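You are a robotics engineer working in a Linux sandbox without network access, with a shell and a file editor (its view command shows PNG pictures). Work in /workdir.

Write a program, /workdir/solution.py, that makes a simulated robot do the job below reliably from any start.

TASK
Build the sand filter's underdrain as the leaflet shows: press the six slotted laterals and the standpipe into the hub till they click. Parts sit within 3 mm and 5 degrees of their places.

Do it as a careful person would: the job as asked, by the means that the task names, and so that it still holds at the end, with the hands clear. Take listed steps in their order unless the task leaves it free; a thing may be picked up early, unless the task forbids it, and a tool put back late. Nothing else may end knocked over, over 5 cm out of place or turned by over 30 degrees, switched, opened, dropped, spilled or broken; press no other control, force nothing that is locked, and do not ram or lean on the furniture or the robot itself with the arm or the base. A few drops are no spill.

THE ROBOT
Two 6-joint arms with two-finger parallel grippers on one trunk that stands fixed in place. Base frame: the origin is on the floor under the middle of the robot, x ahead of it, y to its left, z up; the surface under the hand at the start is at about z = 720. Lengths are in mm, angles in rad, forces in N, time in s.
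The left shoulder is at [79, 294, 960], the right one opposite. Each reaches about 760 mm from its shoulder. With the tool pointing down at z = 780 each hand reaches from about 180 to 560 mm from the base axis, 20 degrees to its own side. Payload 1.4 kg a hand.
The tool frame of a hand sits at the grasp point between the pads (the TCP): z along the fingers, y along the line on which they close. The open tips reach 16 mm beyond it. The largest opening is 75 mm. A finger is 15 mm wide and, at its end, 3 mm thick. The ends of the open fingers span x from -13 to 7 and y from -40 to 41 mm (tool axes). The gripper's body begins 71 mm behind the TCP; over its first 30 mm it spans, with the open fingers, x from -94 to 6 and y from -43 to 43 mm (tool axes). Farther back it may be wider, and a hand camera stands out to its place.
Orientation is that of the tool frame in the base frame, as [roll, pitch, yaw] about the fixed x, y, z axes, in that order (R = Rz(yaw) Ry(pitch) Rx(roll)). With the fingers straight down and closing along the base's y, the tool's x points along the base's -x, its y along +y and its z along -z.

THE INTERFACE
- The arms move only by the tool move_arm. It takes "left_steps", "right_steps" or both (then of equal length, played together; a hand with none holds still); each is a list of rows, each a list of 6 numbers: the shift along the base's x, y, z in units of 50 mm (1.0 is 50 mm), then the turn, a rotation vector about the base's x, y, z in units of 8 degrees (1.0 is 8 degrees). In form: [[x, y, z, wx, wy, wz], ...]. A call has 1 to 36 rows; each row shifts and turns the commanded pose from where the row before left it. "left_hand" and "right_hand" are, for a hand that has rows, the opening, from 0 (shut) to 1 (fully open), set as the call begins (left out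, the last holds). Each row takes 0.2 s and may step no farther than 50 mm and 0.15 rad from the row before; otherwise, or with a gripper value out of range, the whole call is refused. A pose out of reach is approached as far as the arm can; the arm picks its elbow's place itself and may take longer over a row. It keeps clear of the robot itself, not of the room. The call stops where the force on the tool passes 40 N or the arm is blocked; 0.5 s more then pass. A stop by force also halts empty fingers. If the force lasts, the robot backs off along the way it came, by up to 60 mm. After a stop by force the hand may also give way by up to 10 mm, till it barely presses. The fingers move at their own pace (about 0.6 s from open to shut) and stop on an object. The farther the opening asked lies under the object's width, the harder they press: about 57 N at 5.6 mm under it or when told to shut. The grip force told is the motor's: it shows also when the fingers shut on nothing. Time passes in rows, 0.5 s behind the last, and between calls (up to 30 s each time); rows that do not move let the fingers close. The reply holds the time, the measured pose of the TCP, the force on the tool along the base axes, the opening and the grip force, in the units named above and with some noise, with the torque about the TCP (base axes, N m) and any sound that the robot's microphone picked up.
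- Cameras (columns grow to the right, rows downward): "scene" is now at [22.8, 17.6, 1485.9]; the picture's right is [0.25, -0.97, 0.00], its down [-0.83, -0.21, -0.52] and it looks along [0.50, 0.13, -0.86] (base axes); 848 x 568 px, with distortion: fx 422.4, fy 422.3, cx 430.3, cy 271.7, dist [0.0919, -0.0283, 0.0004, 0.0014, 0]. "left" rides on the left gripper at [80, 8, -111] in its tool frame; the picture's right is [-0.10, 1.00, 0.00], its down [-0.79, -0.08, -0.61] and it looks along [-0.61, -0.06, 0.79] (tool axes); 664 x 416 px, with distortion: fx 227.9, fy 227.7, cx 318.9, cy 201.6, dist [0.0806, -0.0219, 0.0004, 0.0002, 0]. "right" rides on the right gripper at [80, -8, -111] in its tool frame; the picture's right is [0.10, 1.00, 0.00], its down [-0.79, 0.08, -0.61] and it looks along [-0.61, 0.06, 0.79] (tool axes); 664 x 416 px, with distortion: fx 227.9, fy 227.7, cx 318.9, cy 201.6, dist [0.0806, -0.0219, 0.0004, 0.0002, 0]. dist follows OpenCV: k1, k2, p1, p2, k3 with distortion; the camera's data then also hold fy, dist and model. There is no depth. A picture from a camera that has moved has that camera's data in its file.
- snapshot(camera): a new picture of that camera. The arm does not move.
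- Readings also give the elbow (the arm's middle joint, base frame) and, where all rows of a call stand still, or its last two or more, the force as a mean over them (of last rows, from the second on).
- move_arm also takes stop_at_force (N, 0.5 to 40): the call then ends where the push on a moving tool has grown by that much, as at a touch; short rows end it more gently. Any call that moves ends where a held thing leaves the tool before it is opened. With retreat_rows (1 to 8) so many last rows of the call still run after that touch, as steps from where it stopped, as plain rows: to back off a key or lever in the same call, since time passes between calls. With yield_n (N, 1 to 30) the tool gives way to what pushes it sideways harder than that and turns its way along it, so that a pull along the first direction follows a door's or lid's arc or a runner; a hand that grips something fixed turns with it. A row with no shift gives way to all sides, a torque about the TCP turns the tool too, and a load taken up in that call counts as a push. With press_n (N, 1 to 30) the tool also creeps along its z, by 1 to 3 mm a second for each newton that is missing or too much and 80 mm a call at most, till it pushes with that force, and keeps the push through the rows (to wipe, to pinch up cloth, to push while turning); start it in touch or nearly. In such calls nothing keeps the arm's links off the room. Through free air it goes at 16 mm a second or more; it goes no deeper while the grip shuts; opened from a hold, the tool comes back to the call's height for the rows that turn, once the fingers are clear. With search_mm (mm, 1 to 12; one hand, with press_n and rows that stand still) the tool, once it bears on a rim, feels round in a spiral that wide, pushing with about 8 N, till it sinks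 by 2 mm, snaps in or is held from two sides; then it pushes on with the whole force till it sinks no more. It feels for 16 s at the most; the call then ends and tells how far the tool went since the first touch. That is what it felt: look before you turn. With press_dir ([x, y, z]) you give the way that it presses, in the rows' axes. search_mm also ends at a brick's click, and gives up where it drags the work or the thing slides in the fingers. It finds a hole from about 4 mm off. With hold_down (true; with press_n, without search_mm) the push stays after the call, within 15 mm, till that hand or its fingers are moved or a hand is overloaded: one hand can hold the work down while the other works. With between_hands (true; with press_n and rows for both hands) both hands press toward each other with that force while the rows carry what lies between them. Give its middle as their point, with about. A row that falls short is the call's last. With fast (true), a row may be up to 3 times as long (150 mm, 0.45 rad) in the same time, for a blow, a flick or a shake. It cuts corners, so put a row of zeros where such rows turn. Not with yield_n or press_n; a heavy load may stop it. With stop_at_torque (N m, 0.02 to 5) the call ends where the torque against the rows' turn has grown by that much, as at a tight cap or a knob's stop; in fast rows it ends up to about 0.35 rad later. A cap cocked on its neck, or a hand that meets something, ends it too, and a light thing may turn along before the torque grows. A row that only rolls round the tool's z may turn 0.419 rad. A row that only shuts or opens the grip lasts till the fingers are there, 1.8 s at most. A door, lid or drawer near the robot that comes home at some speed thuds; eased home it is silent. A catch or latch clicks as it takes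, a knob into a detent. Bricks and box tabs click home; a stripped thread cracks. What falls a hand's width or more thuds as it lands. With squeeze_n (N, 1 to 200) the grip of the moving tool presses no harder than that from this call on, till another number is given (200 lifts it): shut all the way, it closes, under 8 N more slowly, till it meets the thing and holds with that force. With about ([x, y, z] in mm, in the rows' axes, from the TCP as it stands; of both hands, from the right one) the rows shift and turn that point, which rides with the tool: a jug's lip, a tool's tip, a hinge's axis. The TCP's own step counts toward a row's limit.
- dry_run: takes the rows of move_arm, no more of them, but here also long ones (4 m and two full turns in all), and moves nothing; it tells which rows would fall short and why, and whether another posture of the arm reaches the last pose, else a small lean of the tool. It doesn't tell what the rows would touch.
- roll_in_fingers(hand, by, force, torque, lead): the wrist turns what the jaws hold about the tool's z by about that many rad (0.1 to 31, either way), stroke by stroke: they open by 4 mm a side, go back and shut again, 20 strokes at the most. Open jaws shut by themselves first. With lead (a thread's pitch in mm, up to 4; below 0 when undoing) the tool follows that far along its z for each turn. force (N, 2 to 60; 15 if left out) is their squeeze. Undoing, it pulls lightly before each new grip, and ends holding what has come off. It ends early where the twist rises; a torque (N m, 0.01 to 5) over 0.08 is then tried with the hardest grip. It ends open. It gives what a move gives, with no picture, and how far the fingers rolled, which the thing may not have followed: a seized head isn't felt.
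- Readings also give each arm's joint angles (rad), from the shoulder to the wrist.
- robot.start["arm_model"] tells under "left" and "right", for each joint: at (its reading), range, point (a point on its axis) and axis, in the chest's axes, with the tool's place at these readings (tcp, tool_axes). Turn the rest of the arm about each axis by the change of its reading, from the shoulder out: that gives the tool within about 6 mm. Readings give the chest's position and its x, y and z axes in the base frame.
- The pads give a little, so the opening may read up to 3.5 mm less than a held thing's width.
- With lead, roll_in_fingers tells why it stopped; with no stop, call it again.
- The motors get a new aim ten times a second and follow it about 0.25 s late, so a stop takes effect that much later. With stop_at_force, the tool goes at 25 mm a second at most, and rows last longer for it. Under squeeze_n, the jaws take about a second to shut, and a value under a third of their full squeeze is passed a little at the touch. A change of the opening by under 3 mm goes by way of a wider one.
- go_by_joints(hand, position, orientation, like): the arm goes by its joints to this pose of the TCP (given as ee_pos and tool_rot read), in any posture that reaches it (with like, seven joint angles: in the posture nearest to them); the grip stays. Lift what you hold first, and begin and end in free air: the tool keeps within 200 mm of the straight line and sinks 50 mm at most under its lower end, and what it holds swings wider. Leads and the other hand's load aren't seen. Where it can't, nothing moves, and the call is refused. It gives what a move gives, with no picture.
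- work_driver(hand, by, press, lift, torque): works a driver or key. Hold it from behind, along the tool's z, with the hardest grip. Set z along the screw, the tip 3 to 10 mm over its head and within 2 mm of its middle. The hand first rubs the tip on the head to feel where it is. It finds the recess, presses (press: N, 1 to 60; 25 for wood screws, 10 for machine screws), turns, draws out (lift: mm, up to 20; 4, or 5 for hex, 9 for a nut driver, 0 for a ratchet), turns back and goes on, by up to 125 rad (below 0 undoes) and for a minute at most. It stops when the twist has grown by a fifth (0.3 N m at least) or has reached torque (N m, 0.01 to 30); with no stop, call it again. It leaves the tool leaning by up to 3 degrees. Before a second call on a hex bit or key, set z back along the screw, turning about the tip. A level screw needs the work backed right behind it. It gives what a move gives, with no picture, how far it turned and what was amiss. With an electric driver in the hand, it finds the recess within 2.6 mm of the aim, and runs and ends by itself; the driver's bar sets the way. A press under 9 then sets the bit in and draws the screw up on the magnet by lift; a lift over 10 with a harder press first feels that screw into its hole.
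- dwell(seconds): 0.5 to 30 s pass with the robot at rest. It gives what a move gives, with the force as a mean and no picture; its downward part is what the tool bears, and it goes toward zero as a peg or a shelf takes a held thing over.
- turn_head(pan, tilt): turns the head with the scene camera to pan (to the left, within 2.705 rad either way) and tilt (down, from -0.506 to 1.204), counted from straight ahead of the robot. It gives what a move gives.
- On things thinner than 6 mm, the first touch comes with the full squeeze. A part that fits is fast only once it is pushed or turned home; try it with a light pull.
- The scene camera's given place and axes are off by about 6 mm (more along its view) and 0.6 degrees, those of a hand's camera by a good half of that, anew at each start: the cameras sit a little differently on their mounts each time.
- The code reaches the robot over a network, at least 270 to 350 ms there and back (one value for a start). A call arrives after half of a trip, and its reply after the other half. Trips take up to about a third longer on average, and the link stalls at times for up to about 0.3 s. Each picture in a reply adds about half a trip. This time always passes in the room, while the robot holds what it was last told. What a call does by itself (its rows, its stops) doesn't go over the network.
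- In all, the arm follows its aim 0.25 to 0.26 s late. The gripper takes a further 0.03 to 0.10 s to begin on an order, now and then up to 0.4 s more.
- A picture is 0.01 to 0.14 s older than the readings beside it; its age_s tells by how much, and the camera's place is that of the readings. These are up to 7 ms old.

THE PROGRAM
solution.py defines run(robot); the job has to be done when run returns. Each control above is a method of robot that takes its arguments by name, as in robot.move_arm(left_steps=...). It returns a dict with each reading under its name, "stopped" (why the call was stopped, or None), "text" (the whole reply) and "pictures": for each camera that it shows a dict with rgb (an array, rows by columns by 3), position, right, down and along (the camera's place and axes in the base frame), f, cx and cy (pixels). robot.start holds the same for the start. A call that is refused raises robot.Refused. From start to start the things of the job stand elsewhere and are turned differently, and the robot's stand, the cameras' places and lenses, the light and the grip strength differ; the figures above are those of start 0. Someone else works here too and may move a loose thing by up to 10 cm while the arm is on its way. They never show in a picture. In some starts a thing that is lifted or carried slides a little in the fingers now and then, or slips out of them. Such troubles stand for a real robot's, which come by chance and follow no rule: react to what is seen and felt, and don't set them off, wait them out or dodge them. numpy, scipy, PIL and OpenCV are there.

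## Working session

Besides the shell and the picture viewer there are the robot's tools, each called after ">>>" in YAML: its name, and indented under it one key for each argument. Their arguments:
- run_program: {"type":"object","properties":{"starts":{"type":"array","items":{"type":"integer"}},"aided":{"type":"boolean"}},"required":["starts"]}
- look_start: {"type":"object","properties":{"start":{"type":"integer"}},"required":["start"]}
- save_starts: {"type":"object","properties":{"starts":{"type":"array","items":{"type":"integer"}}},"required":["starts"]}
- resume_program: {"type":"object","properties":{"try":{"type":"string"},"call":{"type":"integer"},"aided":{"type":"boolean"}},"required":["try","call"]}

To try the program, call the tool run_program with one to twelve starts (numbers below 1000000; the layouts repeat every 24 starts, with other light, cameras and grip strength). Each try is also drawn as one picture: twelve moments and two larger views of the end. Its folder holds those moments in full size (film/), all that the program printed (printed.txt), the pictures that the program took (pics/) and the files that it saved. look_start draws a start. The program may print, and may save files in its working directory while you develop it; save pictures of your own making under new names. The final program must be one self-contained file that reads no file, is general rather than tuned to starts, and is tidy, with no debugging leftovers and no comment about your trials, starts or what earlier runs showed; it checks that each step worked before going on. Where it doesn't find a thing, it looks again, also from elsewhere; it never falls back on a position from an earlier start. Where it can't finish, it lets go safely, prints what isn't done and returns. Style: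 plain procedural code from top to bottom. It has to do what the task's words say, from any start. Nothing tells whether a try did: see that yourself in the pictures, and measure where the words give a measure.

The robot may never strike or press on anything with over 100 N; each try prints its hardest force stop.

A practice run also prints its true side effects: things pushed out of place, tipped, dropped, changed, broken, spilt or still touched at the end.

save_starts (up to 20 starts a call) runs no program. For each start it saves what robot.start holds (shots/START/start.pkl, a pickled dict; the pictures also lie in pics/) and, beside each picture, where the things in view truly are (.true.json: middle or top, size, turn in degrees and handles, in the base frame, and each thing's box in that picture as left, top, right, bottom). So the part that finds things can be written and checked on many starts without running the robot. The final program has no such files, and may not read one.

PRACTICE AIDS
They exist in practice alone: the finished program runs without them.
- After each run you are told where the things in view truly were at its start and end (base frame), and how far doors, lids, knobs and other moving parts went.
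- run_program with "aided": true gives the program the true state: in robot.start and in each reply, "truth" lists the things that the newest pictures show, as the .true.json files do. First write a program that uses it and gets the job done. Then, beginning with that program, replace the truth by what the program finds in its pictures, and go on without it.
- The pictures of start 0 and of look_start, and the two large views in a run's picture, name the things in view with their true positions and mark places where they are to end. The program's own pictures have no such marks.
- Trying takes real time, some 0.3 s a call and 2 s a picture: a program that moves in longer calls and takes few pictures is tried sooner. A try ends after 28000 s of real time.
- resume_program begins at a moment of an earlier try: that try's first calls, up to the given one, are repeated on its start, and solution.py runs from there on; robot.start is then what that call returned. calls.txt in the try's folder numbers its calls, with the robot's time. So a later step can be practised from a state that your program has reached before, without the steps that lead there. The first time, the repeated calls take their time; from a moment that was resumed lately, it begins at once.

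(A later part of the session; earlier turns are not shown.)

```bash
cd /workdir; ls; wc -l src/*.py; cat build.sh; cat src/a_head.py src/b_parts.py src/c_arm.py
```

```text
build.sh
dev
pics
runs
shots
solution.py
src
start0
   77 src/a_head.py
   95 src/b_parts.py
  193 src/c_arm.py
  188 src/d_eye.py
  156 src/e_table.py
  176 src/f_move.py
  130 src/g_plan.py
  236 src/h_task.py
 1251 total
#!/bin/bash
# build.sh [dev]
cd /workdir
python - "$@" <<'PY'
import sys,glob
s='\n\n\n'.join(open(f).read().strip('\n') for f in sorted(glob.glob('src/*.py')))+'\n'
for name in sys.argv[1:]: s+=open(f'dev/{name}.py').read()
compile(s,'solution.py','exec'); open('solution.py','w').write(s); print(s.count('\n'),'lines')
PY
"""Build the sand filter's underdrain: six laterals in opposite pairs, then the standpipe.

Lengths are in mm and poses are 4 x 4 matrices in the base frame. A hub's frame lies in the
middle of its foot, x along a socket. A lateral's or the standpipe's frame lies in its
middle, x toward the spigot. A grip is the pose of the tool in the frame of the part.
"""
import itertools

import cv2
import numpy as np
from scipy.optimize import least_squares
from scipy.spatial.transform import Rotation

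TABLE = 720.0
SIDE = {'left': 1, 'right': -1}
OTHER = {'left': 'right', 'right': 'left'}
X, Y, Z = np.eye(3)
inv = np.linalg.inv
norm = np.linalg.norm

STATE = {}
ARM = {'left': {}, 'right': {}}


class Trouble(Exception):
    """A step did not work; the hands let go and the table is looked at anew."""


# ---------------------------------------------------------------- poses

def frame(position, rotation):
    T = np.eye(4)
    T[:3, :3], T[:3, 3] = rotation, position
    return T


def shift(x=0.0, y=0.0, z=0.0):
    return frame((x, y, z), np.eye(3))


def twist(v):
    """The pose of a shift v[:3] and a rotation vector v[3:]."""
    return frame(v[:3], cv2.Rodrigues(np.array(v[3:], float))[0])


def untwist(T):
    return np.r_[T[:3, 3], Rotation.from_matrix(T[:3, :3]).as_rotvec()]


def turn(axis, degrees):
    return twist(np.r_[0, 0, 0, axis * np.radians(degrees)])


def apply(T, points):
    return points @ T[:3, :3].T + T[:3, 3]


def heading(T):
    return np.degrees(np.arctan2(T[1, 0], T[0, 0]))


def wrap(degrees, period=360):
    return (degrees + period / 2) % period - period / 2


def apart(A, B):
    return norm(A[:3, 3] - B[:3, 3])


def flat(x, y, height, degrees):
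    """A level pose at a height over the table."""
    return shift(x, y, TABLE + height) @ turn(Z, degrees)


DOWN = turn(Y, 180)


# ---------------------------------------------------------------- the parts

def across(axis):
    u = np.cross(axis, Z if abs(axis[2]) < 0.9 else Y)
    return u / norm(u), np.cross(axis, u / norm(u))


def ring(axis, at, radius, lift=0.0, count=36):
    """Points of a circle round an axis, each with its tangent."""
    u, v = across(axis)
    a = np.arange(count)[:, None] * 2 * np.pi / count
    return np.hstack([Z * lift + axis * at + radius * (np.cos(a) * u + np.sin(a) * v),
                      np.cos(a) * v - np.sin(a) * u])


def segment(p, q, count=4):
    s = (np.arange(count)[:, None] + 0.5) / count
    return np.hstack([p + (q - p) * s, np.tile((q - p) / norm(q - p), (count, 1))])


def box(*spans):
    return np.array(list(itertools.product(*spans)), float)


def shape(name, edges, rods, fillers, **more):
    """Sharp edges, and cylinders (axis, from, to, radius, lift); fillers only hide things."""
    solids = rods + fillers
    hulls = [np.vstack([ring(a, s, r, lift, 12)[:, :3] for s in (s0, s1)])
             for a, s0, s1, r, lift in solids]
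    skin = np.vstack([ring(a, s, r, lift, 8)[:, :3] for a, s0, s1, r, lift in solids
                      for s in np.linspace(s0, s1, int((s1 - s0) / 20) + 2)])
    return dict(name=name, edges=np.vstack(edges), rods=rods, solids=solids, hulls=hulls,
                skin=skin, **more)


def hub_shape(filled=(), topped=False):
    """The hub, with laterals in these sockets and perhaps the standpipe."""
    edges = [ring(Z, 3, 45), ring(Z, 35.3, 29.1), ring(Z, 57.7, 23.4), ring(Z, 56.3, 16.5)]
    rods, fillers = [(Z, 0.5, 3, 45, 0), (Z, 4, 35.3, 29.1, 0), (Z, 35.3, 56.6, 23.4, 0)], []
    for k in range(6):
        axis = turn(Z, 60 * k)[:3, 0]
        edges += [ring(axis, 49.7, 13.7, 21, 24), ring(axis, 50.2, 11.2, 21, 24)]
        rods.append((axis, 26.5, 49.5, 13.7, 21))
        if k in filled:
            edges.append(ring(axis, 150, 14.1, 21, 24))
            rods += [(axis, 62, 142, 12.6, 21), (axis, 142, 150, 14.1, 21)]
            fillers += [(axis, 48, 63, 15.5, 21), (axis, 149, 153, 12, 21)]
    if topped:
        rods.append((Z, 58, 236, 20, 0))
    return shape('hub', edges, rods, fillers, height=0, width=45, span=72, spin=0, filled=filled, topped=topped)


def lateral_shape():
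    corners = [apply(turn(X, 60 * k), Y * 16.2) for k in range(7)]
    edges = [ring(X, -60, 11.3), ring(X, -57, 14.1), ring(X, -49.1, 14.1), ring(X, 57, 9.5)]
    for p, q in zip(corners, corners[1:]):
        edges += [segment(p + X * 31.1, p + X * 42.9), segment(p + X * 31.1, q + X * 31.1),
                  segment(p + X * 42.9, q + X * 42.9)]
    rods = [(X, -57, -49.1, 14.1, 0), (X, -49.1, 31.1, 12.65, 0), (X, 42.9, 56, 9.75, 0)]
    fillers = [(X, 31.1, 42.9, 14.3, 0), (X, -60, -56, 11.8, 0), (X, 55, 57.3, 9.8, 0)]
    return shape('lateral', edges, rods, fillers, height=14, width=24, span=44, spin=15, spigot=16)


def pipe_shape():
    edges = [ring(X, at, 19.8) for at in (-98.8, -81.1, -69.4, 80)] + [ring(X, 98.8, 15)]
    rods = [(X, -98.8, 80, 19.8, 0), (X, 80, 97, 16.35, 0)]
    return shape('standpipe', edges, rods, [(X, 96, 98.8, 15.3, 0)], height=28, width=39, span=51, spin=70,
                 spigot=21)


HUB, LATERAL, PIPE = hub_shape(), lateral_shape(), pipe_shape()
PIPE_REST = dict(hulls=[box((-62, 62), (-30, 30), (0, 14))])
SOCKETS = [turn(Z, 60 * k) @ shift(94, 0, 21) @ turn(Z, 180) for k in range(6)]
TOP_SOCKET = shift(z=136.5) @ turn(Y, 90)


def finger(side, opening):
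    """Corners of a finger in the tool frame: its thin end, then its base."""
    end = [(7, 0, 16), (-8, 0, 16), (7, 3, 16), (-8, 3, 16)]
    knee = [(7, 0, -16), (-38, 0, -16), (7, 6, -16), (-38, 6, -16)]
    base = [(7, 0, -62), (-92, 0, -45), (7, 25, -55), (7, 25, -66), (-92, 25, -45)]
    return [(np.array(p, float) + Y * opening / 2) * (1, side, 1) for p in (end + knee, knee + base)]


PALM = box((8, -94), (-45, 45), (-62, -101))


def hand_points(width):
    """Points on the fingers, the palm, the camera and the wrist, in the tool frame."""
    lines = [(7, 3, 16), (7, 6, -16), (7, 25, -55)], [(-8, 3, 16), (-38, 6, -16), (-92, 25, -45)]
    side = np.vstack([np.linspace(p, q, 5) for line in lines for p, q in zip(line, line[1:])]) + Y * width / 2
    return np.vstack([side, side * (1, -1, 1), PALM, box((66, 94), (-22, 0, 22), (-97, -125)),
                      box((10, -90), (-45, 45), (-150, -210))])


# ---------------------------------------------------------------- the arms

LOW = np.array([-2.4, -1.4, 0.42, -1.45, -1.42, -1.94])
HIGH = np.array([2.4, 2.0, 2.9, 1.45, 1.42, 1.94])
STIFFNESS = np.array([80, 80, 80, 11, 11, 10]) * 1000.0         # N mm per rad
FRICTION_UP = np.array([8, 20, 16, 16, 16, 13]) / 1000          # rad that a joint trails its aim
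FRICTION_DOWN = np.array([8, 27, 20, 16, 16, 13]) / 1000
BACKLASH = np.array([2.5, 1.3, 0.3, 0.3, 0.6, 1.3]) / 1000
# How far an arm may be off: six joint zeros, its shoulder's place, its camera's pose.
ARM_DOUBT = np.array([.012, .012, .012, .035, .04, .06, 7, 7, 4, 3, 3, 3, .006, .006, .006])
MOUNT = {h: frame((80.3, 8 * s, -110.4), Rotation.from_matrix(
    [[-.0975 * s, -.7872, -.6089], [.9952, -.0771 * s, -.0597 * s], [0, -.6118, .791]]).as_matrix())
    for h, s in SIDE.items()}


def forward(hand, q):
    """The tool's pose for six joint angles."""
    a, b, c = q[0], q[1] + q[2], q[1] + q[2] + q[3]
    out = 20 + 264 * np.sin(q[1]) - 60 * np.cos(b) + 245 * np.sin(b) + 74 * np.sin(c)
    up = 264 * np.cos(q[1]) + 60 * np.sin(b) + 245 * np.cos(b) + 74 * np.cos(c)
    R = np.linalg.multi_dot([cv2.Rodrigues(v)[0] for v in (a * Z, c * Y, q[4] * X, q[5] * Z)])
    wrist = [60 + out * np.cos(a), 300 * SIDE[hand] + out * np.sin(a), 960 + up]
    return frame(wrist + R @ [44, 0, 166.3], R)


def backward(hand, T):
    """The joint angles for a pose of the tool; the elbow is straight where it is too far."""
    w = T[:3, 3] - T[:3, :3] @ [44, 0, 166.3] - [60, 300 * SIDE[hand], 960]
    a = np.arctan2(w[1], w[0])
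    M = turn(Z, -np.degrees(a))[:3, :3] @ T[:3, :3]
    c = np.arctan2(M[0, 2], M[2, 2]) % (2 * np.pi)
    out, up = np.hypot(w[0], w[1]) - 20 - 74 * np.sin(c), w[2] - 74 * np.cos(c)
    fore = np.hypot(60, 245)
    bend = np.arccos(np.clip((out ** 2 + up ** 2 - 264 ** 2 - fore ** 2) / (528 * fore), -1, 1))
    q1 = np.arctan2(out, up) - np.arctan2(fore * np.sin(bend), 264 + fore * np.cos(bend))
    q2 = bend + np.arctan2(60, 245)
    return np.array([a, q1, q2, c - q1 - q2, -np.arcsin(np.clip(M[1, 2], -1, 1)),
                     np.arctan2(M[1, 0], M[1, 1])])


def true_pose(hand, q, errors=None):
    errors = ARM[hand]['errors'] if errors is None else errors
    return shift(*errors[6:9]) @ forward(hand, q + errors[:6])


def camera_pose(hand, q, errors=None):
    errors = ARM[hand]['errors'] if errors is None else errors
    return true_pose(hand, q, errors) @ MOUNT[hand] @ twist(errors[9:])


def angles_for(hand, T):
    errors = ARM[hand]['errors']
    return backward(hand, shift(*-errors[6:9]) @ T) - errors[:6]


def leeway(hand, *poses, bend=LOW[2]):
    """The least distance of a joint from its limit, or of the elbow from its least bend; below
    zero where a pose is out of reach."""
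    q = np.array([angles_for(hand, T) for T in poses])
    return min((q - LOW).min(), (HIGH - q).min(), 0.35 * (q[:, 2].min() - bend))


def motor_angles(hand):
    j, s = STATE['reply'][hand + '_joint angles'], -SIDE[hand]
    return np.array([s * j[0], j[1], j[3], j[4], s * (j[5] - np.pi / 2), s * j[6]])


def angles(hand):
    return motor_angles(hand) - BACKLASH * ARM[hand]['way']


def where(hand):
    return true_pose(hand, angles(hand))


def opening(hand):
    return STATE['reply'][hand + '_opening']


def held_pose(hand):
    return where(hand) @ inv(ARM[hand]['grip'])


def lead(way):
    """How far the aim has to run ahead of joints that go this way."""
    return way * (np.where(way > 0, FRICTION_UP, FRICTION_DOWN) + BACKLASH)


def lean(hand, force):
    """The offset of the aim with which the soft joints press with this force."""
    q = angles(hand)
    arms = [true_pose(hand, q + d)[:3, 3] - true_pose(hand, q)[:3, 3] for d in 1e-4 * np.eye(6)]
    return np.array(arms) / 1e-4 @ force / STIFFNESS


def send(aims, grips=None):
    """Take the hands through lists of aims (joint angles), together, and listen."""
    rows = {h: [] for h in aims}
    for i in range(max(map(len, aims.values()))):
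        steps = {}
        for h in aims:
            q = aims[h][min(i, len(aims[h]) - 1)]
            old, new = forward(h, ARM[h]['aim']), forward(h, q)
            steps[h] = np.r_[new[:3, 3] - old[:3, 3], untwist(new @ inv(old))[3:]]
            ARM[h]['aim'] = q
        count = 1 + int(max(max(norm(s[:3]) / 48, norm(s[3:]) / 0.145) for s in steps.values()))
        for h in aims:
            rows[h] += [(steps[h] / count / np.repeat([50, np.radians(8)], 3)).tolist()] * count
    widths = {h + '_hand': width / 75 for h, width in (grips or {}).items()}
    for i in range(0, max(map(len, rows.values())), 36):
        reply = STATE['robot'].move_arm(**{h + '_steps': rows[h][i:i + 36] for h in rows}, **widths)
        STATE['reply'] = reply
        STATE['clicks'] += str(reply.get('heard')).count('snap')
        cut_short = reply['stopped'] or [reply[k] for k in reply if 'out of reach' in k]
        if cut_short:
            for h in aims:
                ARM[h].update(aim=motor_angles(h), adrift=True)
        for h in ARM:
            if ARM[h]['held'] and opening(h) < 14:
                name, ARM[h]['held'] = ARM[h]['held']['part']['name'], None
                raise Trouble(f'the {name} slipped out of the {h} hand')
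        if cut_short:
            raise Trouble(f'a move was cut short: {cut_short}')


def rest(hand, rows=2, width=None):
    send({hand: [ARM[hand]['aim']] * rows}, None if width is None else {hand: width})


def aims_along(hand, path):
    """Aims that make the joints follow a path in spite of their friction."""
    aims, last = [], angles(hand)
    for q in path:
        moves = abs(q - last) > 0.002
        ARM[hand]['way'] = np.where(moves, np.sign(q - last), ARM[hand]['way'])
        last = np.where(moves, q, last)
        aims.append(last + lead(ARM[hand]['way']))
    return aims


def eased(count):
    s = np.arange(1, count + 1) / count
    return 0.3 * s + 0.35 * (1 - np.cos(np.pi * s))


def straight(hand, start, goal, step=15.0):
    """Joint angles along the tool's straight way."""
    change = untwist(inv(start) @ goal)
    count = 1 + int(max(norm(change[:3]) / step, norm(change[3:]) / 0.06))
    return [np.clip(angles_for(hand, start @ twist(change * s)), LOW - 0.04, HIGH + 0.04)
            for s in eased(count)]


def slide(goals, step=15.0):
    """Move the hands straight to their goals."""
    aims = {h: aims_along(h, straight(h, where(h), goals[h], step)) for h in goals}
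    send({h: aims[h] + aims[h][-1:] for h in aims})


def nudge(goals, forces=None):
    """One short move in which each aim keeps the lead that its joint is seen to need; forces
    are added to what the hands press with."""
    aims = {}
    for hand, goal in goals.items():
        arm, target = ARM[hand], angles_for(hand, goal)
        ahead = arm['aim'] - angles(hand)
        if forces:
            ahead += lean(hand, forces[hand])
        else:
            way = np.where(abs(target - angles(hand)) > 0.004, np.sign(target - angles(hand)), arm['way'])
            most = 0.75 * (lead(way) - lead(arm['way']))
            ahead += np.clip(0.7 * lead(way) - ahead, np.minimum(most, 0), np.maximum(most, 0))
            arm['way'] = way
        aim = np.clip(target + ahead, LOW - 0.1, HIGH + 0.1)
        aims[hand] = [(arm['aim'] + aim) / 2, aim, aim]
    send(aims)


def creep(hand, goal, step):
    """Move a hand straight to a goal in nudges; tells whether it got there."""
    start = where(hand)
    count = 1 + int(apart(start, goal) / step)
    for i in range(count + 2):
        if i < count or apart(where(hand), goal) > 3:
            nudge({hand: start @ twist(untwist(inv(start) @ goal) * min((i + 1) / count, 1))})
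    return apart(where(hand), goal) < 7


def relax(hands):
    """Take back the force with which the hands press or pull."""
    send({h: [motor_angles(h)] * 2 for h in hands})
    for hand in hands:
        ARM[hand]['way'] = np.zeros(6)
```

```bash
cd /workdir; cat src/d_eye.py src/e_table.py
```

```text
# ---------------------------------------------------------------- seeing

def project(view, points):
    """Pixels of points given in the base frame."""
    p = apply(inv(view['pose']), points)
    x, y = (p[..., i] / np.maximum(p[..., 2], 0.45 * norm(p, axis=-1)) for i in (0, 1))
    k1, k2, p1, p2, k3 = view['dist']
    r2 = np.minimum(x * x + y * y, 3.2)
    d = 1 + r2 * (k1 + r2 * (k2 + r2 * k3))
    return np.stack([view['f'] * (x * d + 2 * p1 * x * y + p2 * (r2 + 2 * x * x)) + view['cx'],
                     view['fy'] * (y * d + p1 * (r2 + 2 * y * y) + 2 * p2 * x * y) + view['cy']], -1)


def sample(image, pixels, kind=cv2.INTER_LINEAR):
    return cv2.remap(image, pixels.astype(np.float32), None, kind)


def cover(view, pose, hulls, border=3):
    """Leave out of a view what these convex bodies hide."""
    for hull in hulls:
        corners = cv2.convexHull(project(view, apply(pose, hull)).round().astype(np.int32))
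        cv2.fillConvexPoly(view['free'], corners, 0)
        cv2.polylines(view['free'], [corners], True, 0, 2 * border)


def develop(picture):
    """A view: the camera's given pose, the picture's brightness, warmth and gradients."""
    view = {k: picture[k] for k in ('f', 'fy', 'cx', 'cy', 'dist')}
    axes = np.transpose([picture['right'], picture['down'], picture['along']])
    view['pose'] = frame(picture['position'], Rotation.from_matrix(axes).as_matrix())
    rgb = cv2.GaussianBlur(picture['rgb'].astype(np.float32), (0, 0), 0.6)
    view['light'] = rgb.mean(2)
    tint = cv2.GaussianBlur(rgb[..., 0] - rgb[..., 2], (0, 0), 0.7)
    view['warmth'] = tint / (3 * view['light'] + 20)
    gain = 1 / np.sqrt(cv2.blur(view['light'], (15, 15)) / 128 + 0.1)
    view['slopes'] = np.dstack([cv2.Scharr(c, -1, dx, 1 - dx) / 32 * gain
                                for c in (view['light'], 0.7 * tint) for dx in (1, 0)])
    view['free'] = np.pad(np.ones(np.subtract(tint.shape, 8), np.float32), 4)
    return view


def look(camera):
    """Take a picture; a hand comes to rest first, and its own fingers are left out."""
    if camera != 'scene':
        for _ in range(4):
            before = where(camera)
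            rest(camera, 1)
            if apart(before, where(camera)) < 1.2:
                break
    view = develop(STATE['robot'].snapshot(camera=camera)['pictures'][camera])
    if camera == 'scene':
        return view
    view['angles'] = backward(camera, view['pose'] @ inv(MOUNT[camera])) - BACKLASH * ARM[camera]['way']
    view['pose'], view['tool'] = camera_pose(camera, view['angles']), true_pose(camera, view['angles'])
    cover(view, view['tool'], finger(1, opening(camera)) + finger(-1, opening(camera)) + [PALM], 4)
    return view


def hidden(part, points, eye):
    """Which points of a part lie behind its own cylinders."""
    rays = (eye - points) / norm(eye - points, axis=1)[:, None]
    behind = np.zeros(len(points), bool)
    for axis, s0, s1, radius, lift in part['solids']:
        p = points - Z * lift
        along, rate = p @ axis, rays @ axis + 1e-9
        a, b = 1 - rate ** 2 + 1e-9, (p * rays).sum(1) - along * rate
        square = b * b - a * ((p * p).sum(1) - along ** 2 - (radius - 0.35) ** 2)
        root = np.sqrt(np.maximum(square, 0))
        ends = np.sort([(s0 + 0.35 - along) / rate, (s1 - 0.35 - along) / rate], 0)
        behind |= np.minimum((root - b) / a, ends[1]) > np.maximum((-root - b) / a, ends[0]).clip(0)
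    return behind


def outline(part, eye):
    """All points of a part that can show as edges from the eye, with their tangents."""
    edges = [part['edges']]
    for axis, s0, s1, radius, lift in part['rods']:
        out = eye - Z * lift - axis * (eye - Z * lift).dot(axis)
        c = min(radius / norm(out), 0.999)
        for side in (1, -1):
            p = Z * lift + radius * (c * out + side * np.sqrt(1 - c * c) * np.cross(axis, out)) / norm(out)
            edges.append(segment(p + axis * s0, p + axis * s1, int((s1 - s0) / 3) + 1))
    return np.vstack(edges)


def match_edges(view, part, pose, width):
    """A part's visible edge points, their normals in the picture, the way to the picture's
    edge along these, and that edge's strength."""
    eye = apply(inv(pose), view['pose'][:3, 3])
    edges = outline(part, eye)
    pixels = project(view, apply(pose, edges[:, :3]))
    tangent = project(view, apply(pose, edges[:, :3] + edges[:, 3:])) - pixels
    normal = tangent[:, ::-1] * (-1, 1) / (norm(tangent, axis=1)[:, None] + 1e-9)
    steps = np.arange(-width - 0.5, width + 0.6, 0.5)
    slopes = sample(view['slopes'], pixels[:, None] + normal[:, None] * steps[:, None], cv2.INTER_CUBIC)
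    strength = norm(np.einsum('nscd,nd->nsc', slopes.reshape(len(edges), -1, 2, 2), normal), axis=2)
    a, b, c = strength[:, :-2], strength[:, 1:-1], strength[:, 2:]
    peaks = b * ((b >= a) & (b > c))
    best = np.arange(len(edges)), (np.sqrt(peaks) * np.exp(-0.7 * (steps[1:-1] / width) ** 2)).argmax(1)
    way = steps[1:-1][best[1]] + (0.25 * (a - c) / np.minimum(a - 2 * b + c, -1e-6))[best].clip(-0.5, 0.5)
    shows = ~hidden(part, edges[:, :3], eye) & (sample(view['free'], pixels[None])[0] > 0.9)
    shows &= norm(tangent, axis=1) > 0.25 * np.median(norm(tangent, axis=1))
    return shows, edges[:, :3], normal, way, peaks[best]


def fit(views, part, guess, doubt, widths=(6, 5, 4, 3, 2, 1.5, 1.5), start=None):
    """Fit a part's pose to the pictures' edges, near a guess with a doubt of (mm, mm, mm,
    degrees, degrees, degrees) in its own axes. Gives the pose and the share of edges met."""
    prior = np.diag(1 / np.r_[doubt[:3], np.radians(doubt[3:])] ** 2)
    probes = np.diag([0.1] * 3 + [0.001] * 3)
    pose = guess if start is None else start
    for width in widths:
        A, b, met = prior.copy(), -prior @ untwist(inv(guess) @ pose), []
        for view in views:
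            shows, *found = match_edges(view, part, pose, width)
            points, normal, way, strength = (f[shows] for f in found)
            moved = project(view, np.array([apply(pose @ twist(d), points) for d in [np.zeros(6), *probes]]))
            J = ((moved[1:] - moved[0]) * normal).sum(2).T / probes.diagonal()
            trust = np.clip((strength - 1.5) / 6, 0, 1)
            step = np.zeros(6)
            for _ in range(3):
                weight = 2 * trust / (1 + ((way - J @ step) / (0.3 * width)) ** 2)
                step = np.linalg.solve(A + J.T @ (J * weight[:, None]), b + J.T @ (weight * way))
            A, b = A + J.T @ (J * weight[:, None]), b + J.T @ (weight * way)
            met += list(np.clip(2 * trust, 0, 1) * np.exp(-(way / 0.7) ** 2))
        pose = pose @ twist(np.linalg.solve(A, b))
    return pose, np.sum(met) / max(len(met), 50)


def polish(views, part, guess, doubt, start=None):
    """Fit, then try afresh from beside the best pose for as long as that meets more edges."""
    pose, quality = fit(views, part, guess, doubt, start=start)
    hops = np.diag(np.r_[np.minimum(doubt[:3], 5), np.radians(np.minimum(doubt[3:], 4))])
    for _ in range(3):
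        tries = [fit(views, part, guess, doubt, (4, 3, 2, 1.5, 1.5), pose @ twist(hop)) for hop in [*hops, *-hops]]
        other, better = max(tries, key=lambda t: t[1])
        if better < quality + 0.015:
            break
        pose, quality = other, better
    return fit(views, part, guess, doubt, (1.5, 1.5, 1.5), pose)


def seek(view, part, guess, radius, doubt):
    """Fit a part that may lie within a radius of the guess, across the line of sight."""
    shows, points, normal = match_edges(view, part, guess, 1)[:3]
    if shows.sum() < 20:
        return guess, 0.0
    ray = guess[:3, 3] - view['pose'][:3, 3]
    steps = np.arange(-radius, radius + 1, 2.5)
    shifts = np.array(list(itertools.product(steps, steps))) @ across(ray / norm(ray))
    pixels = project(view, apply(guess, points[shows]) + shifts[:, None])
    slopes = [sample(view['slopes'], pixels + normal[shows] * d) for d in (-1.5, 0, 1.5)]
    strength = norm((np.reshape(slopes, (3, len(shifts), -1, 2, 2)) * normal[shows, None]).sum(4), axis=3)
    score = (strength.max(0).clip(1, 8) * sample(view['free'], pixels)).mean(1).astype(np.float32)
    peaks = score * (score == cv2.dilate(score.reshape(len(steps), -1), np.ones((3, 3))).ravel())
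    best = [np.zeros(3), *shifts[np.argsort(-peaks)[:2 + radius // 15]]]
    return max((fit([view], part, shift(*s) @ guess, doubt) for s in best), key=lambda t: t[1])


def sight(view, thing, radius, doubt=(15, 15, 2.5, 0.5, 0.7, 8)):
    """The pose of a level thing that should lie within a radius of where it was seen last."""
    part, old = thing['part'], thing['pose']
    rough = seek(view, part, old, radius, np.add(doubt, (0, 0, 8, 0, 1, 0)))[0]
    level = flat(*rough[:2, 3], old[2, 3] - TABLE, heading(rough))
    pose, quality = polish([view], part, level, doubt, rough)
    if quality < 0.38 or norm((pose - old)[:2, 3]) > radius + 8:
        raise Trouble(f"the {part['name']} is not where it was")
    return pose


def sight_bore(view, seat):
    """How far across its axis a socket's dark bore lies from where this seat would have it."""
    mouth = seat @ shift(44)
    eye = apply(inv(mouth), view['pose'][:3, 3])
    face = box([0], range(-13, 14), range(-13, 14))
    face = face[norm(face, axis=1) < 13]
    floor = face - (face - eye) * LATERAL['spigot'] / eye[0]
    dark = (norm(face, axis=1) < 11) & (norm(floor[:, 1:], axis=1) < 10.3)
    shifts = box([0], np.arange(-12, 12.1, 0.25), np.arange(-7, 7.1, 0.5))
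    pixels = project(view, apply(mouth, shifts[:, None] + face))
    light, free = np.log(sample(view['light'], pixels) + 10), sample(view['free'], pixels)
    rim, bore = ((light * free) @ part / (free @ part + 1e-6) for part in (~dark, dark))
    contrast = (rim - bore) * (free @ dark > 0.2 * dark.sum())
    if contrast.max() < 0.45:
        raise Trouble('the socket does not show before the lateral')
    return shifts[contrast.argmax()]


# ---------------------------------------------------------------- the table, seen from the head

CELL, CORNER, SIZE = 4, np.array([0, -800]), np.array([250, 400])
HEAD_POSES = [(0.05, 1.0), (0.35, 0.9), (-0.3, 0.9), (0.05, 1.15)]
SCENE_DOUBT = (8, 8, 4, 1, 2, 10)


def cells(points):
    return np.clip((points[..., :2] - CORNER) / CELL, 0, SIZE - 1).round().astype(np.int32)


def paint(grid, points, value):
    cv2.fillConvexPoly(grid, cv2.convexHull(cells(points)[:, ::-1].copy()), float(value))


def disc(radius):
    return cv2.getStructuringElement(cv2.MORPH_ELLIPSE, (2 * round(radius / CELL) + 1,) * 2)


def top_view(view, image, height):
    """An image laid on a level plane, cell by cell."""
    x, y = np.indices(SIZE) * CELL + CORNER[:, None, None]
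    pixels = project(view, np.dstack([x, y, np.full(x.shape, TABLE + height)]))
    return sample(np.float32(image * view['free']), pixels)


def mark_wood(view):
    """Note how far each pixel is something other than wood, and how light it is against wood."""
    middle = project(view, box(range(350, 600, 10), range(-250, 400, 10), [TABLE]))[None]
    wood = np.percentile(sample(view['warmth'], middle), 60)
    view['other'] = np.clip((wood - 0.04 - view['warmth']) / 0.05, 0, 1)
    view['shade'] = view['light'] / np.median(sample(view['light'], middle))


def spot(view, part, count):
    """Level poses where a blotch of the part's size and shade lies on the wood."""
    dark = part is HUB
    alike = np.clip((1.25 - view['shade'] if dark else view['shade'] - 0.5) / 0.3, 0, 1)
    image = top_view(view, view['other'] * alike, 24 if dark else part['height'])
    length, width = (0, 42) if dark else (part['skin'][:, 0].max() - 14, part['width'] / 2 + 1)
    x, y = np.mgrid[-30:31, -30:31] * CELL
    turns = np.arange(0, 1 if dark else 180, 6)
    scores = []
    for a in np.radians(turns):
        out = np.hypot((abs(x * np.cos(a) + y * np.sin(a)) - length).clip(0), y * np.cos(a) - x * np.sin(a)) - width
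        inner, outer = out < -2, (out > 5) & (out < 18)
        scores.append(cv2.filter2D(image, -1, inner / inner.sum() - outer / outer.sum()))
    score, which = np.max(scores, 0), np.argmax(scores, 0)
    x, y = np.indices(SIZE) * CELL + CORNER[:, None, None]
    score[(x < 200) | (np.hypot(x - 60, abs(y) - 300) > 830) | (abs(y) > 660)] = 0
    peaks = np.argwhere((score == cv2.dilate(score, disc(16))) & (score > 0.25))
    peaks = sorted(peaks, key=lambda p: -score[tuple(p)])[:count]
    return [flat(*(CORNER + CELL * p), part['height'], turns[which[tuple(p)]]) for p in peaks]


def lay(view, pose, height):
    """A pose made level, and slid along the line of sight to a height over the table."""
    ray = (pose - view['pose'])[:3, 3]
    return flat(*pose[:2, 3] + ray[:2] * (TABLE + height - pose[2, 3]) / ray[2], height, heading(pose))


def find(view, part, count, least):
    """Up to count such parts on the table, the best fit first."""
    turns = range(0, 60, 12) if part is HUB else (0, 180)
    found = [max((seek(view, part, guess @ turn(Z, a), 10, SCENE_DOUBT) for a in turns), key=lambda t: t[1])
             for guess in spot(view, part, count + 5)]
    poses = []
    for pose, quality in sorted(found, key=lambda t: -t[1]):
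        if quality > least and all(apart(pose, p) > 22 for p in poses):
            poses.append(pose)
    return [dict(part=part, pose=lay(view, pose, part['height'])) for pose in poses[:count]]


def holds_lateral(view, seat):
    """Whether a lateral sits in a socket, rather than before it or not at all."""
    fits = [fit([view], LATERAL, seat @ shift(-back), (8, 4, 3, 1, 3, 5)) for back in (0, 30, 42)]
    pose, quality = max(fits, key=lambda t: t[1])
    core = project(view, apply(seat, box(range(-50, 31, 5), (-5, 0, 5), [0])))
    return quality > 0.36 and apart(pose, seat) < 9 and sample(view['other'], core[None]).mean() > 0.85


def holds_pipe(view, seat):
    """Whether the standpipe stands in the hub."""
    pose, quality = fit([view], PIPE, seat, (8, 4, 3, 1, 3, 5))
    return quality > 0.48 and norm((pose - seat)[:2, 3]) < 6


def level_hub(view, hub, radius):
    """The hub's pose on the table, within a radius of where it was seen last."""
    return lay(view, sight(view, hub, radius, SCENE_DOUBT), 0)


def read_table(view):
    """The hub with what is in it, and the loose parts; nothing if the hub does not show."""
    mark_wood(view)
    hubs = find(view, HUB, 1, 0.42)
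    if not hubs:
        return []
    pose = hubs[0]['pose']
    filled = tuple(k for k in range(6) if holds_lateral(view, pose @ SOCKETS[k]))
    hub = dict(part=hub_shape(filled, holds_pipe(view, pose @ TOP_SOCKET)), pose=pose)
    hub['pose'] = lay(view, polish([view], hub['part'], pose, SCENE_DOUBT)[0], 0)
    cover(view, hub['pose'], hub['part']['hulls'], 2)
    things = [hub]
    for part, count, least in ((PIPE, 1 - hub['part']['topped'], 0.6), (LATERAL, 6 - len(filled), 0.5)):
        for thing in find(view, part, count, least) if count else ():
            cover(view, thing['pose'], part['hulls'], 2)
            things.append(thing)
    return things


def map_table(view, things):
    """Map how high the other things stand. The leaflet is told from the wall by its print."""
    paper = cv2.morphologyEx(view['shade'], cv2.MORPH_CLOSE, np.ones((31, 31)))
    ink = np.uint8((view['shade'] < 0.55 * paper) & (view['other'] * view['free'] > 0.9))
    solid = view['other'] * cv2.dilate(cv2.erode(ink, np.ones((2, 2))), np.ones((41, 41)))
    standing, heights = 1, np.zeros(SIZE, np.float32)
    for height in range(0, 300, 20):
        layer = cv2.morphologyEx(np.uint8(top_view(view, solid, height) > 0.5), cv2.MORPH_OPEN, disc(8))
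        standing = standing & cv2.morphologyEx(layer, cv2.MORPH_CLOSE, disc(12))
        heights += 20 * standing
    # Near the robot, what is not wood is the floor beyond the table's edge, or something low.
    i, j = cells(np.array([500, 430]))
    heights[:i] = np.minimum(heights[:i], 50)
    heights[:i, :j] = 0
    STATE['clutter'] = heights
    if 'table' not in STATE:
        STATE['table'] = np.zeros(SIZE, np.uint8)
        paint(STATE['table'], np.vstack([apply(t['pose'], t['part']['skin']) for t in things]), 1)
        STATE['table'] = cv2.erode(STATE['table'], disc(20))
        STATE['rests'] = [dict(part=PIPE_REST, pose=shift(z=-PIPE['height']) @ t['pose'])
                          for t in things if t['part'] is PIPE]
    for thing in things:
        if thing['part'] is PIPE and all(apart(thing['pose'], rest['pose']) > 45 for rest in STATE['rests']):
            thing['pose'][2, 3] = TABLE + 20


def survey():
    """Look over the table with the hands parked, from more than one side if a part is missing."""
    best = 0, None, None
    for pan, tilt in HEAD_POSES:
        if STATE.get('head') != (pan, tilt):
            STATE['head'], STATE['reply'] = (pan, tilt), STATE['robot'].turn_head(pan=pan, tilt=tilt)
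        view = look('scene')
        things = read_table(view)
        count = len(things) + sum(len(t['part']['filled']) + t['part']['topped'] for t in things[:1])
        if count > best[0]:
            best = count, view, things
        if count == 8:
            break
    if not best[0]:
        raise Trouble('the hub is not to be seen')
    STATE['things'], STATE['hub'] = best[2], best[2][0]
    map_table(*best[1:])
```

```bash
cd /workdir; cat src/f_move.py src/g_plan.py
```

```text
# ---------------------------------------------------------------- moving among the things

ROBOT = [box((0, 178), (-510, 510), [885]), box((0, 100), (-400, 400), [2000]),
         box((0, 150), (180, 400), [2000]), box((0, 150), (-180, -400), [2000])]
PARK = {h: shift(130, 570 * s, 950) @ turn(Z, 60 * s) @ DOWN for h, s in SIDE.items()}


def some(options):
    """All the options, or, where a step keeps failing, a part of them taken by chance."""
    return [o for o in options if STATE['dice'].random() * STATE['failures'] < 1] or options


def ground(margin, without=(), more=()):
    """A map of how high the things and the robot's body reach over the table, grown by a margin."""
    things = [t for t in STATE['things'] + STATE['rests'] if not any(t is w for w in without)]
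    hulls = [apply(t['pose'], hull) for t in things for hull in t['part']['hulls']] + ROBOT + list(more)
    heights = np.zeros(SIZE, np.float32)
    for hull in sorted(hulls, key=lambda points: points[:, 2].max()):
        paint(heights, hull, hull[:, 2].max() - TABLE)
    return cv2.dilate(np.maximum(heights, STATE['clutter']), disc(margin))


def headroom(heights, points, *poses):
    """How far points stay above the map at these poses."""
    p = np.vstack([apply(T, points) for T in poses])
    return (p[:, 2] - TABLE - heights[tuple(cells(p).T)]).min()


def on_table(point):
    return STATE['table'][tuple(cells(point))] > 0


def laden(part, grip):
    """Points on a hand and on the part that it holds."""
    return np.vstack([hand_points(part['width']), apply(inv(grip), part['skin'])])


def body(hand):
    held = ARM[hand]['held']
    return laden(held['part'], ARM[hand]['grip']) if held else hand_points(opening(hand))


def route(hand, start, goal, heights, points, gap):
    """The lowest clear way between two poses: where it begins above the start, its joint
    angles, and where it ends above the goal. It may bend toward the shoulder."""
    for rise, bend in sorted(itertools.product(range(0, 260, 10), (0, 150, 300)), key=sum):
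        level = min(start[2, 3], goal[2, 3]) + rise
        a, b = (shift(z=max(level - T[2, 3], 0)) @ T for T in (start, goal))
        if headroom(heights, points, a, b) < gap:
            continue
        qa, qb = (np.clip(angles_for(hand, T), LOW, HIGH) for T in (a, b))
        middle = (qa + qb) / 2
        pulled = shift(-bend * np.cos(middle[0]), -bend * np.sin(middle[0])) @ forward(hand, middle)
        middle = np.clip(backward(hand, pulled), LOW, HIGH)
        count = 2 + int(max((apart(a, b) + bend) / 22, abs(qb - qa).max() / 0.07))
        path = [(1 - s) ** 2 * qa + 2 * s * (1 - s) * middle + s * s * qb for s in eased(count)]
        if headroom(heights, points, *(true_pose(hand, q) for q in path)) >= gap:
            return a, path, b
    return None


def travel(hand, goal, width=None):
    """Take a hand up, across and down to a pose, clear of the things and the other hand."""
    start, other = where(hand), apply(where(OTHER[hand]), body(OTHER[hand]))
    points = body(hand) if width is None else hand_points(width)
    for margin in (35, 18, 9, 0)[ARM[hand]['calibrated']:]:
        heights = ground(margin, [ARM[h]['held'] for h in ARM], [other])
        if way := route(hand, start, goal, heights, points, max(margin, 10)):
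            break
    else:
        raise Trouble(f'the {hand} hand has no clear way')
    up = straight(hand, start, way[0], 10) if apart(start, way[0]) > 1 else []
    down = straight(hand, way[2], goal, 10) if apart(way[2], goal) > 1 else []
    aims = aims_along(hand, up + way[1] + down)
    send({hand: aims + aims[-1:]}, None if width is None else {hand: width})


def park(hand):
    """Take a hand out of the head's view; after a stop, its aim is set anew there."""
    if apart(where(hand), PARK[hand]) > 40:
        travel(hand, PARK[hand])
    if ARM[hand]['adrift']:
        q, reply = angles_for(hand, PARK[hand]), STATE['reply']
        T = forward(hand, q)
        STATE['reply'] = STATE['robot'].go_by_joints(
            hand=hand, position=T[:3, 3].tolist(), like=list(reply[hand + '_joint angles']),
            orientation=Rotation.from_matrix(T[:3, :3]).as_euler('xyz').tolist())
        ARM[hand].update(aim=q, adrift=False)


def viewpoints(hand, target, places, pitches, rolls, heights):
    """Clear poses in reach from which a target lies at one of these places in the tool frame."""
    bearing = np.degrees(np.arctan2(target[1] - 300 * SIDE[hand], target[0] - 60))
    poses = [shift(*target) @ turn(Z, bearing + swing) @ turn(X, roll) @ turn(Y, -pitch) @ DOWN @ inv(shift(*place))
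             for swing, pitch, roll, place in itertools.product(range(-60, 61, 15), pitches, rolls, places)]
    return some([T for T in poses if leeway(hand, T) > 0.12 and headroom(heights, hand_points(75), T) > 30])


def unlike(hand, poses, seen):
    """The pose whose joint angles differ most from all that were seen from."""
    return max(poses, key=lambda T: min(norm(angles_for(hand, T) - q) for q in seen))


def misfit(unknowns, hand, sightings, hub):
    """How badly arm errors and a turn of the hub explain the sightings, in standard deviations."""
    errors, middle = unknowns[:15] * ARM_DOUBT, hub @ turn(Z, unknowns[15]) @ shift(z=30)
    terms = [unknowns[:15], unknowns[15:] / 1.5]
    for q, seen in sightings:
        camera = camera_pose(hand, q, errors)
        pose = camera @ seen @ shift(z=30)
        ray = (pose - camera)[:3, 3] / apart(pose, camera)
        terms += [np.array([*across(ray), ray]) @ (pose - middle)[:3, 3] / (0.5, 0.4, 0.8),
                  np.degrees(untwist(inv(middle) @ pose)[3:]) / 0.4]
    return np.concatenate(terms)


def calibrate(hand):
    """Look at the hub from several sides, and fit the arm's errors so that the sightings agree."""
    hub, sightings, tried = STATE['hub'], [], []
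    ARM[hand]['errors'] = np.zeros(15)
    poses = viewpoints(hand, hub['pose'][:3, 3] + 30 * Z, [(25, y, 105) for y in (-35, 0, 35)],
                       (0, 20, 40), (-20, 0, 20), ground(30))
    while len(sightings) < 6:
        poses = [T for T in poses if leeway(hand, T) > 0.08]
        if not poses or len(tried) > len(sightings) + 2:
            raise Trouble(f'the {hand} hand does not get to see the hub')
        pose = unlike(hand, poses, tried) if tried else min(poses, key=lambda T: norm(angles_for(hand, T)[3:]))
        tried.append(angles_for(hand, pose))
        travel(hand, pose, 75)
        view = look(hand)
        try:
            seen = sight(view, hub, 25 if sightings else 50, (15, 15, 12, 5, 5, 8))
        except Trouble:
            continue
        sightings.append((view['angles'], inv(view['pose']) @ seen))
        fitted = least_squares(misfit, np.zeros(16), args=(hand, sightings, hub['pose']), loss='soft_l1')
        ARM[hand]['errors'] = fitted.x[:15] * ARM_DOUBT
    park(hand)
    if abs(fitted.fun).mean() > 1.2 or apart(level_hub(look('scene'), hub, 5), hub['pose']) > 3:
        raise Trouble(f'the sightings of the hub from the {hand} hand do not agree')
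    ARM[hand]['calibrated'] = True


def pick(hand, thing, spin, grip):
    """Grip a part that is rolled by spin, after a look from afar and one from near by."""
    part = thing['part']
    for back, radius in ((85, 25), (40, 10)):
        travel(hand, thing['pose'] @ turn(X, spin) @ grip @ shift(z=-back), part['span'])
        thing['pose'] = sight(look(hand), thing, radius)
    goal = thing['pose'] @ turn(X, spin) @ grip
    if creep(hand, goal, 11):
        rest(hand, 5, 0)
    if abs(opening(hand) - part['width']) > 4:
        release(hand)
        raise Trouble(f"the {hand} hand has not got the {part['name']}")
    ARM[hand].update(held=thing, grip=grip, home=goal)


def release(hand):
    """Open a hand and draw it back along its fingers."""
    held, ARM[hand]['held'] = ARM[hand]['held'], None
    if held:
        held['pose'] = held_pose(hand)
    rest(hand, 4, min(max(opening(hand), 24) + 22, 75))
    slide({hand: where(hand) @ shift(z=-45)}, 8)


def put_down(hand, goal):
    """Lower what a hand holds toward this pose of the tool till it stands, and let it go."""
    travel(hand, shift(z=22) @ goal)
    for height in (16, 10, 4, -1):
        nudge({hand: shift(z=height) @ goal})
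        if (where(hand) - goal)[2, 3] > height + 6:
            break
    relax([hand])
    release(hand)
# ---------------------------------------------------------------- planning

WORK = np.array([400, 30])
LATERAL_GRIPS = [shift(-12, 0, 8) @ turn(Y, -pitch) @ DOWN for pitch in (25, 30, 20, 15, 35)]
PIPE_GRIPS = [shift(-86) @ turn(Y, -pitch) @ turn(Z, flip) @ DOWN @ shift(z=-8)
              for flip, pitches in ((180, (15, 25, 0, 35, -5, -10)), (0, (30, 45))) for pitch in pitches]


def carrying_grips(part):
    if part['name'] == 'hub':
        return [shift(z=58.5) @ turn(Z, a) @ turn(Y, -pitch) @ DOWN
                for pitch in (15, 0, 30, 45) for a in range(0, 360, 15)]
    places = (0, -25) if part is LATERAL else (0, -45, 45, -86, 70)
    return [shift(x, 0, 8) @ turn(Y, -pitch) @ turn(Z, flip) @ DOWN
            for pitch in (15, 0, 30, 40) for x in places for flip in (0, 180)]


def holds(hand, thing, grips):
    """The ways to grip a thing where it is, each a spin about its axis and a grip, the easy first."""
    part, heights, found = thing['part'], ground(8, [thing]), []
    points = hand_points(part['span'])
    for spin, grip in itertools.product(range(-part['spin'], part['spin'] + 1, 5), grips):
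        poses = [thing['pose'] @ turn(X, spin) @ grip @ shift(z=-back) for back in (0, 40, 85)]
        room = leeway(hand, *poses)
        if room > 0.03 and headroom(heights, points, *poses) > -2:
            found.append((abs(spin) - 150 * min(room, 0.25), spin, grip))
    return some([way[1:] for way in sorted(found, key=lambda way: way[0])])


def plan_carry(thing, goals):
    """A hand, a spin, a grip and the first of the goals to which it can carry a thing."""
    part, heights = thing['part'], ground(16, [thing])
    ways = [(min(leeway(h, thing['pose'] @ turn(X, spin) @ grip), 0.25), h, spin, grip)
            for h in ARM for spin, grip in holds(h, thing, carrying_grips(part))]
    for goal in goals:
        rated = [(min(room, leeway(h, goal @ grip)), h, spin, grip) for room, h, spin, grip in ways]
        for room, hand, spin, grip in sorted(rated, key=lambda r: abs(r[2]) / 150 - r[0])[:4]:
            if room > 0.03 and headroom(heights, hand_points(part['span']), goal @ grip) > 0 and route(
                    hand, thing['pose'] @ turn(X, spin) @ grip, goal @ grip, heights, laden(part, grip), 12):
                return hand, spin, grip, goal
    return None


def pair_grips(pose, k, choice, heights, margin):
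    """With the hub at this pose: for each hand a socket of pair k, a lateral, a spin and a grip.
    A choice gives each hand a loose lateral with its holds, or None to back a seated one."""
    plan = {}
    sockets = sorted((k, k + 3), key=lambda s: -(pose @ SOCKETS[s])[1, 3])
    for hand, socket, (thing, ways) in zip(ARM, sockets, choice):
        seats = [pose @ SOCKETS[socket] @ shift(-back) for back in (0, 30, 65)]
        if (thing is None) != (socket in STATE['hub']['part']['filled']):
            return None
        for spin, grip in ways[:8]:
            poses = [seat @ grip for seat in seats]
            if leeway(hand, *poses, bend=0.55) > margin and headroom(heights, laden(LATERAL, grip), *poses) > 2:
                plan[hand] = socket, thing, spin, grip
                break
        else:
            return None
    return plan


def choices():
    """Which laterals the hands may take next, each from its own side, those near by first."""
    loose = sorted((t for t in STATE['things'] if t['part'] is LATERAL), key=lambda t: t['pose'][1, 3])
    share, backing = (len(loose) + 1) // 2, (None, [(0, grip) for grip in LATERAL_GRIPS])
    left, right = ([(t, holds(h, t, LATERAL_GRIPS)) for t in loose[::-SIDE[h]][:share]] for h in ARM)
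    pairs = [(a, b) for a in left + [backing] for b in right + [backing] if a[0] is not b[0] and a[1] and b[1]]
    return some(sorted(pairs, key=lambda pair: sum(norm(t['pose'][:2, 3] - WORK) for t, _ in pair if t)))


def open_pairs():
    """The pairs of sockets to fill next; one that is half filled comes first."""
    filled = STATE['hub']['part']['filled']
    return [k for k in range(3) if (k in filled) != (k + 3 in filled)] or [k for k in range(3) if k not in filled]


def plan_pair():
    """A way to fit the next pair with the hub where it is."""
    hub = STATE['hub']
    for choice, k in itertools.product(choices(), open_pairs()):
        plan = pair_grips(hub['pose'], k, choice, ground(10, [hub, choice[0][0], choice[1][0]]), 0.06)
        if plan and on_table(hub['pose'][:3, 3]):
            return plan
    return None


def hub_places():
    """Clear places for the hub at which the next pair can be fitted, the handiest first."""
    hub, places = STATE['hub'], []
    for x, y, skew, k in itertools.product(range(320, 521, 20), range(-60, 181, 20), range(-24, 25, 8), open_pairs()):
        swing = wrap(90 + skew - 60 * k - heading(hub['pose']), 180)
        cost = norm((x, y) - WORK) + 0.3 * norm((x, y) - hub['pose'][:2, 3]) + 2 * abs(skew) + 0.5 * abs(swing)
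        places.append((cost, k, flat(x, y, 0, heading(hub['pose']) + swing)))
    heights = ground(28, [hub])
    places = [(k, pose) for _, k, pose in sorted(places, key=lambda p: p[0])
              if on_table(pose[:3, 3] - 10 * X) and headroom(heights, hub['part']['skin'], pose) > -1]
    for choice in choices():
        heights = ground(20, [hub, choice[0][0], choice[1][0]])
        yield from (pose for k, pose in places if pair_grips(pose, k, choice, heights, 0.14))


def free_places(thing, middle, headings):
    """Clear places on the table for a thing, from a middle outward."""
    part, heights = thing['part'], ground(32, [thing])
    spots = sorted(box(range(300, 601, 30), range(-450, 451, 30)), key=lambda p: norm(p - middle))
    poses = (flat(*p, min(part['height'], 20), a) for p in spots if on_table(p) for a in headings)
    return (T for T in poses if headroom(heights, part['skin'], T) > -3 and apart(T, thing['pose']) > 40)


def pipe_holds(thing):
    """For each hand and grip that can take the standpipe: how easily, and with which spin."""
    ways = {}
    for hand in ARM:
        for spin, grip in holds(hand, thing, PIPE_GRIPS):
            room = leeway(hand, thing['pose'] @ turn(X, spin) @ grip)
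            if room > 0.08:
                ways.setdefault((hand, id(grip)), (min(room, 0.3) - abs(spin) / 250, hand, spin, grip))
    return some(list(ways.values()))


def plan_pipe(ways, hub):
    """A hand, a spin, a grip and a turn about the hub with which the standpipe can be fitted."""
    heights, points, best = ground(10, [STATE['hub']]), hand_points(PIPE['span']), (-1, None)
    for (ease, hand, spin, grip), swing in itertools.product(ways, some(range(0, 360, 10))):
        seat = hub @ turn(Z, swing) @ TOP_SOCKET @ grip
        room = min(leeway(hand, seat, shift(z=45) @ seat), 0.4)
        if room > 0.12 and ease + room > best[0] and headroom(heights, points, seat, seat @ shift(z=-45)) > 0:
            best = ease + room, (hand, spin, grip, swing)
    return best[1]
```

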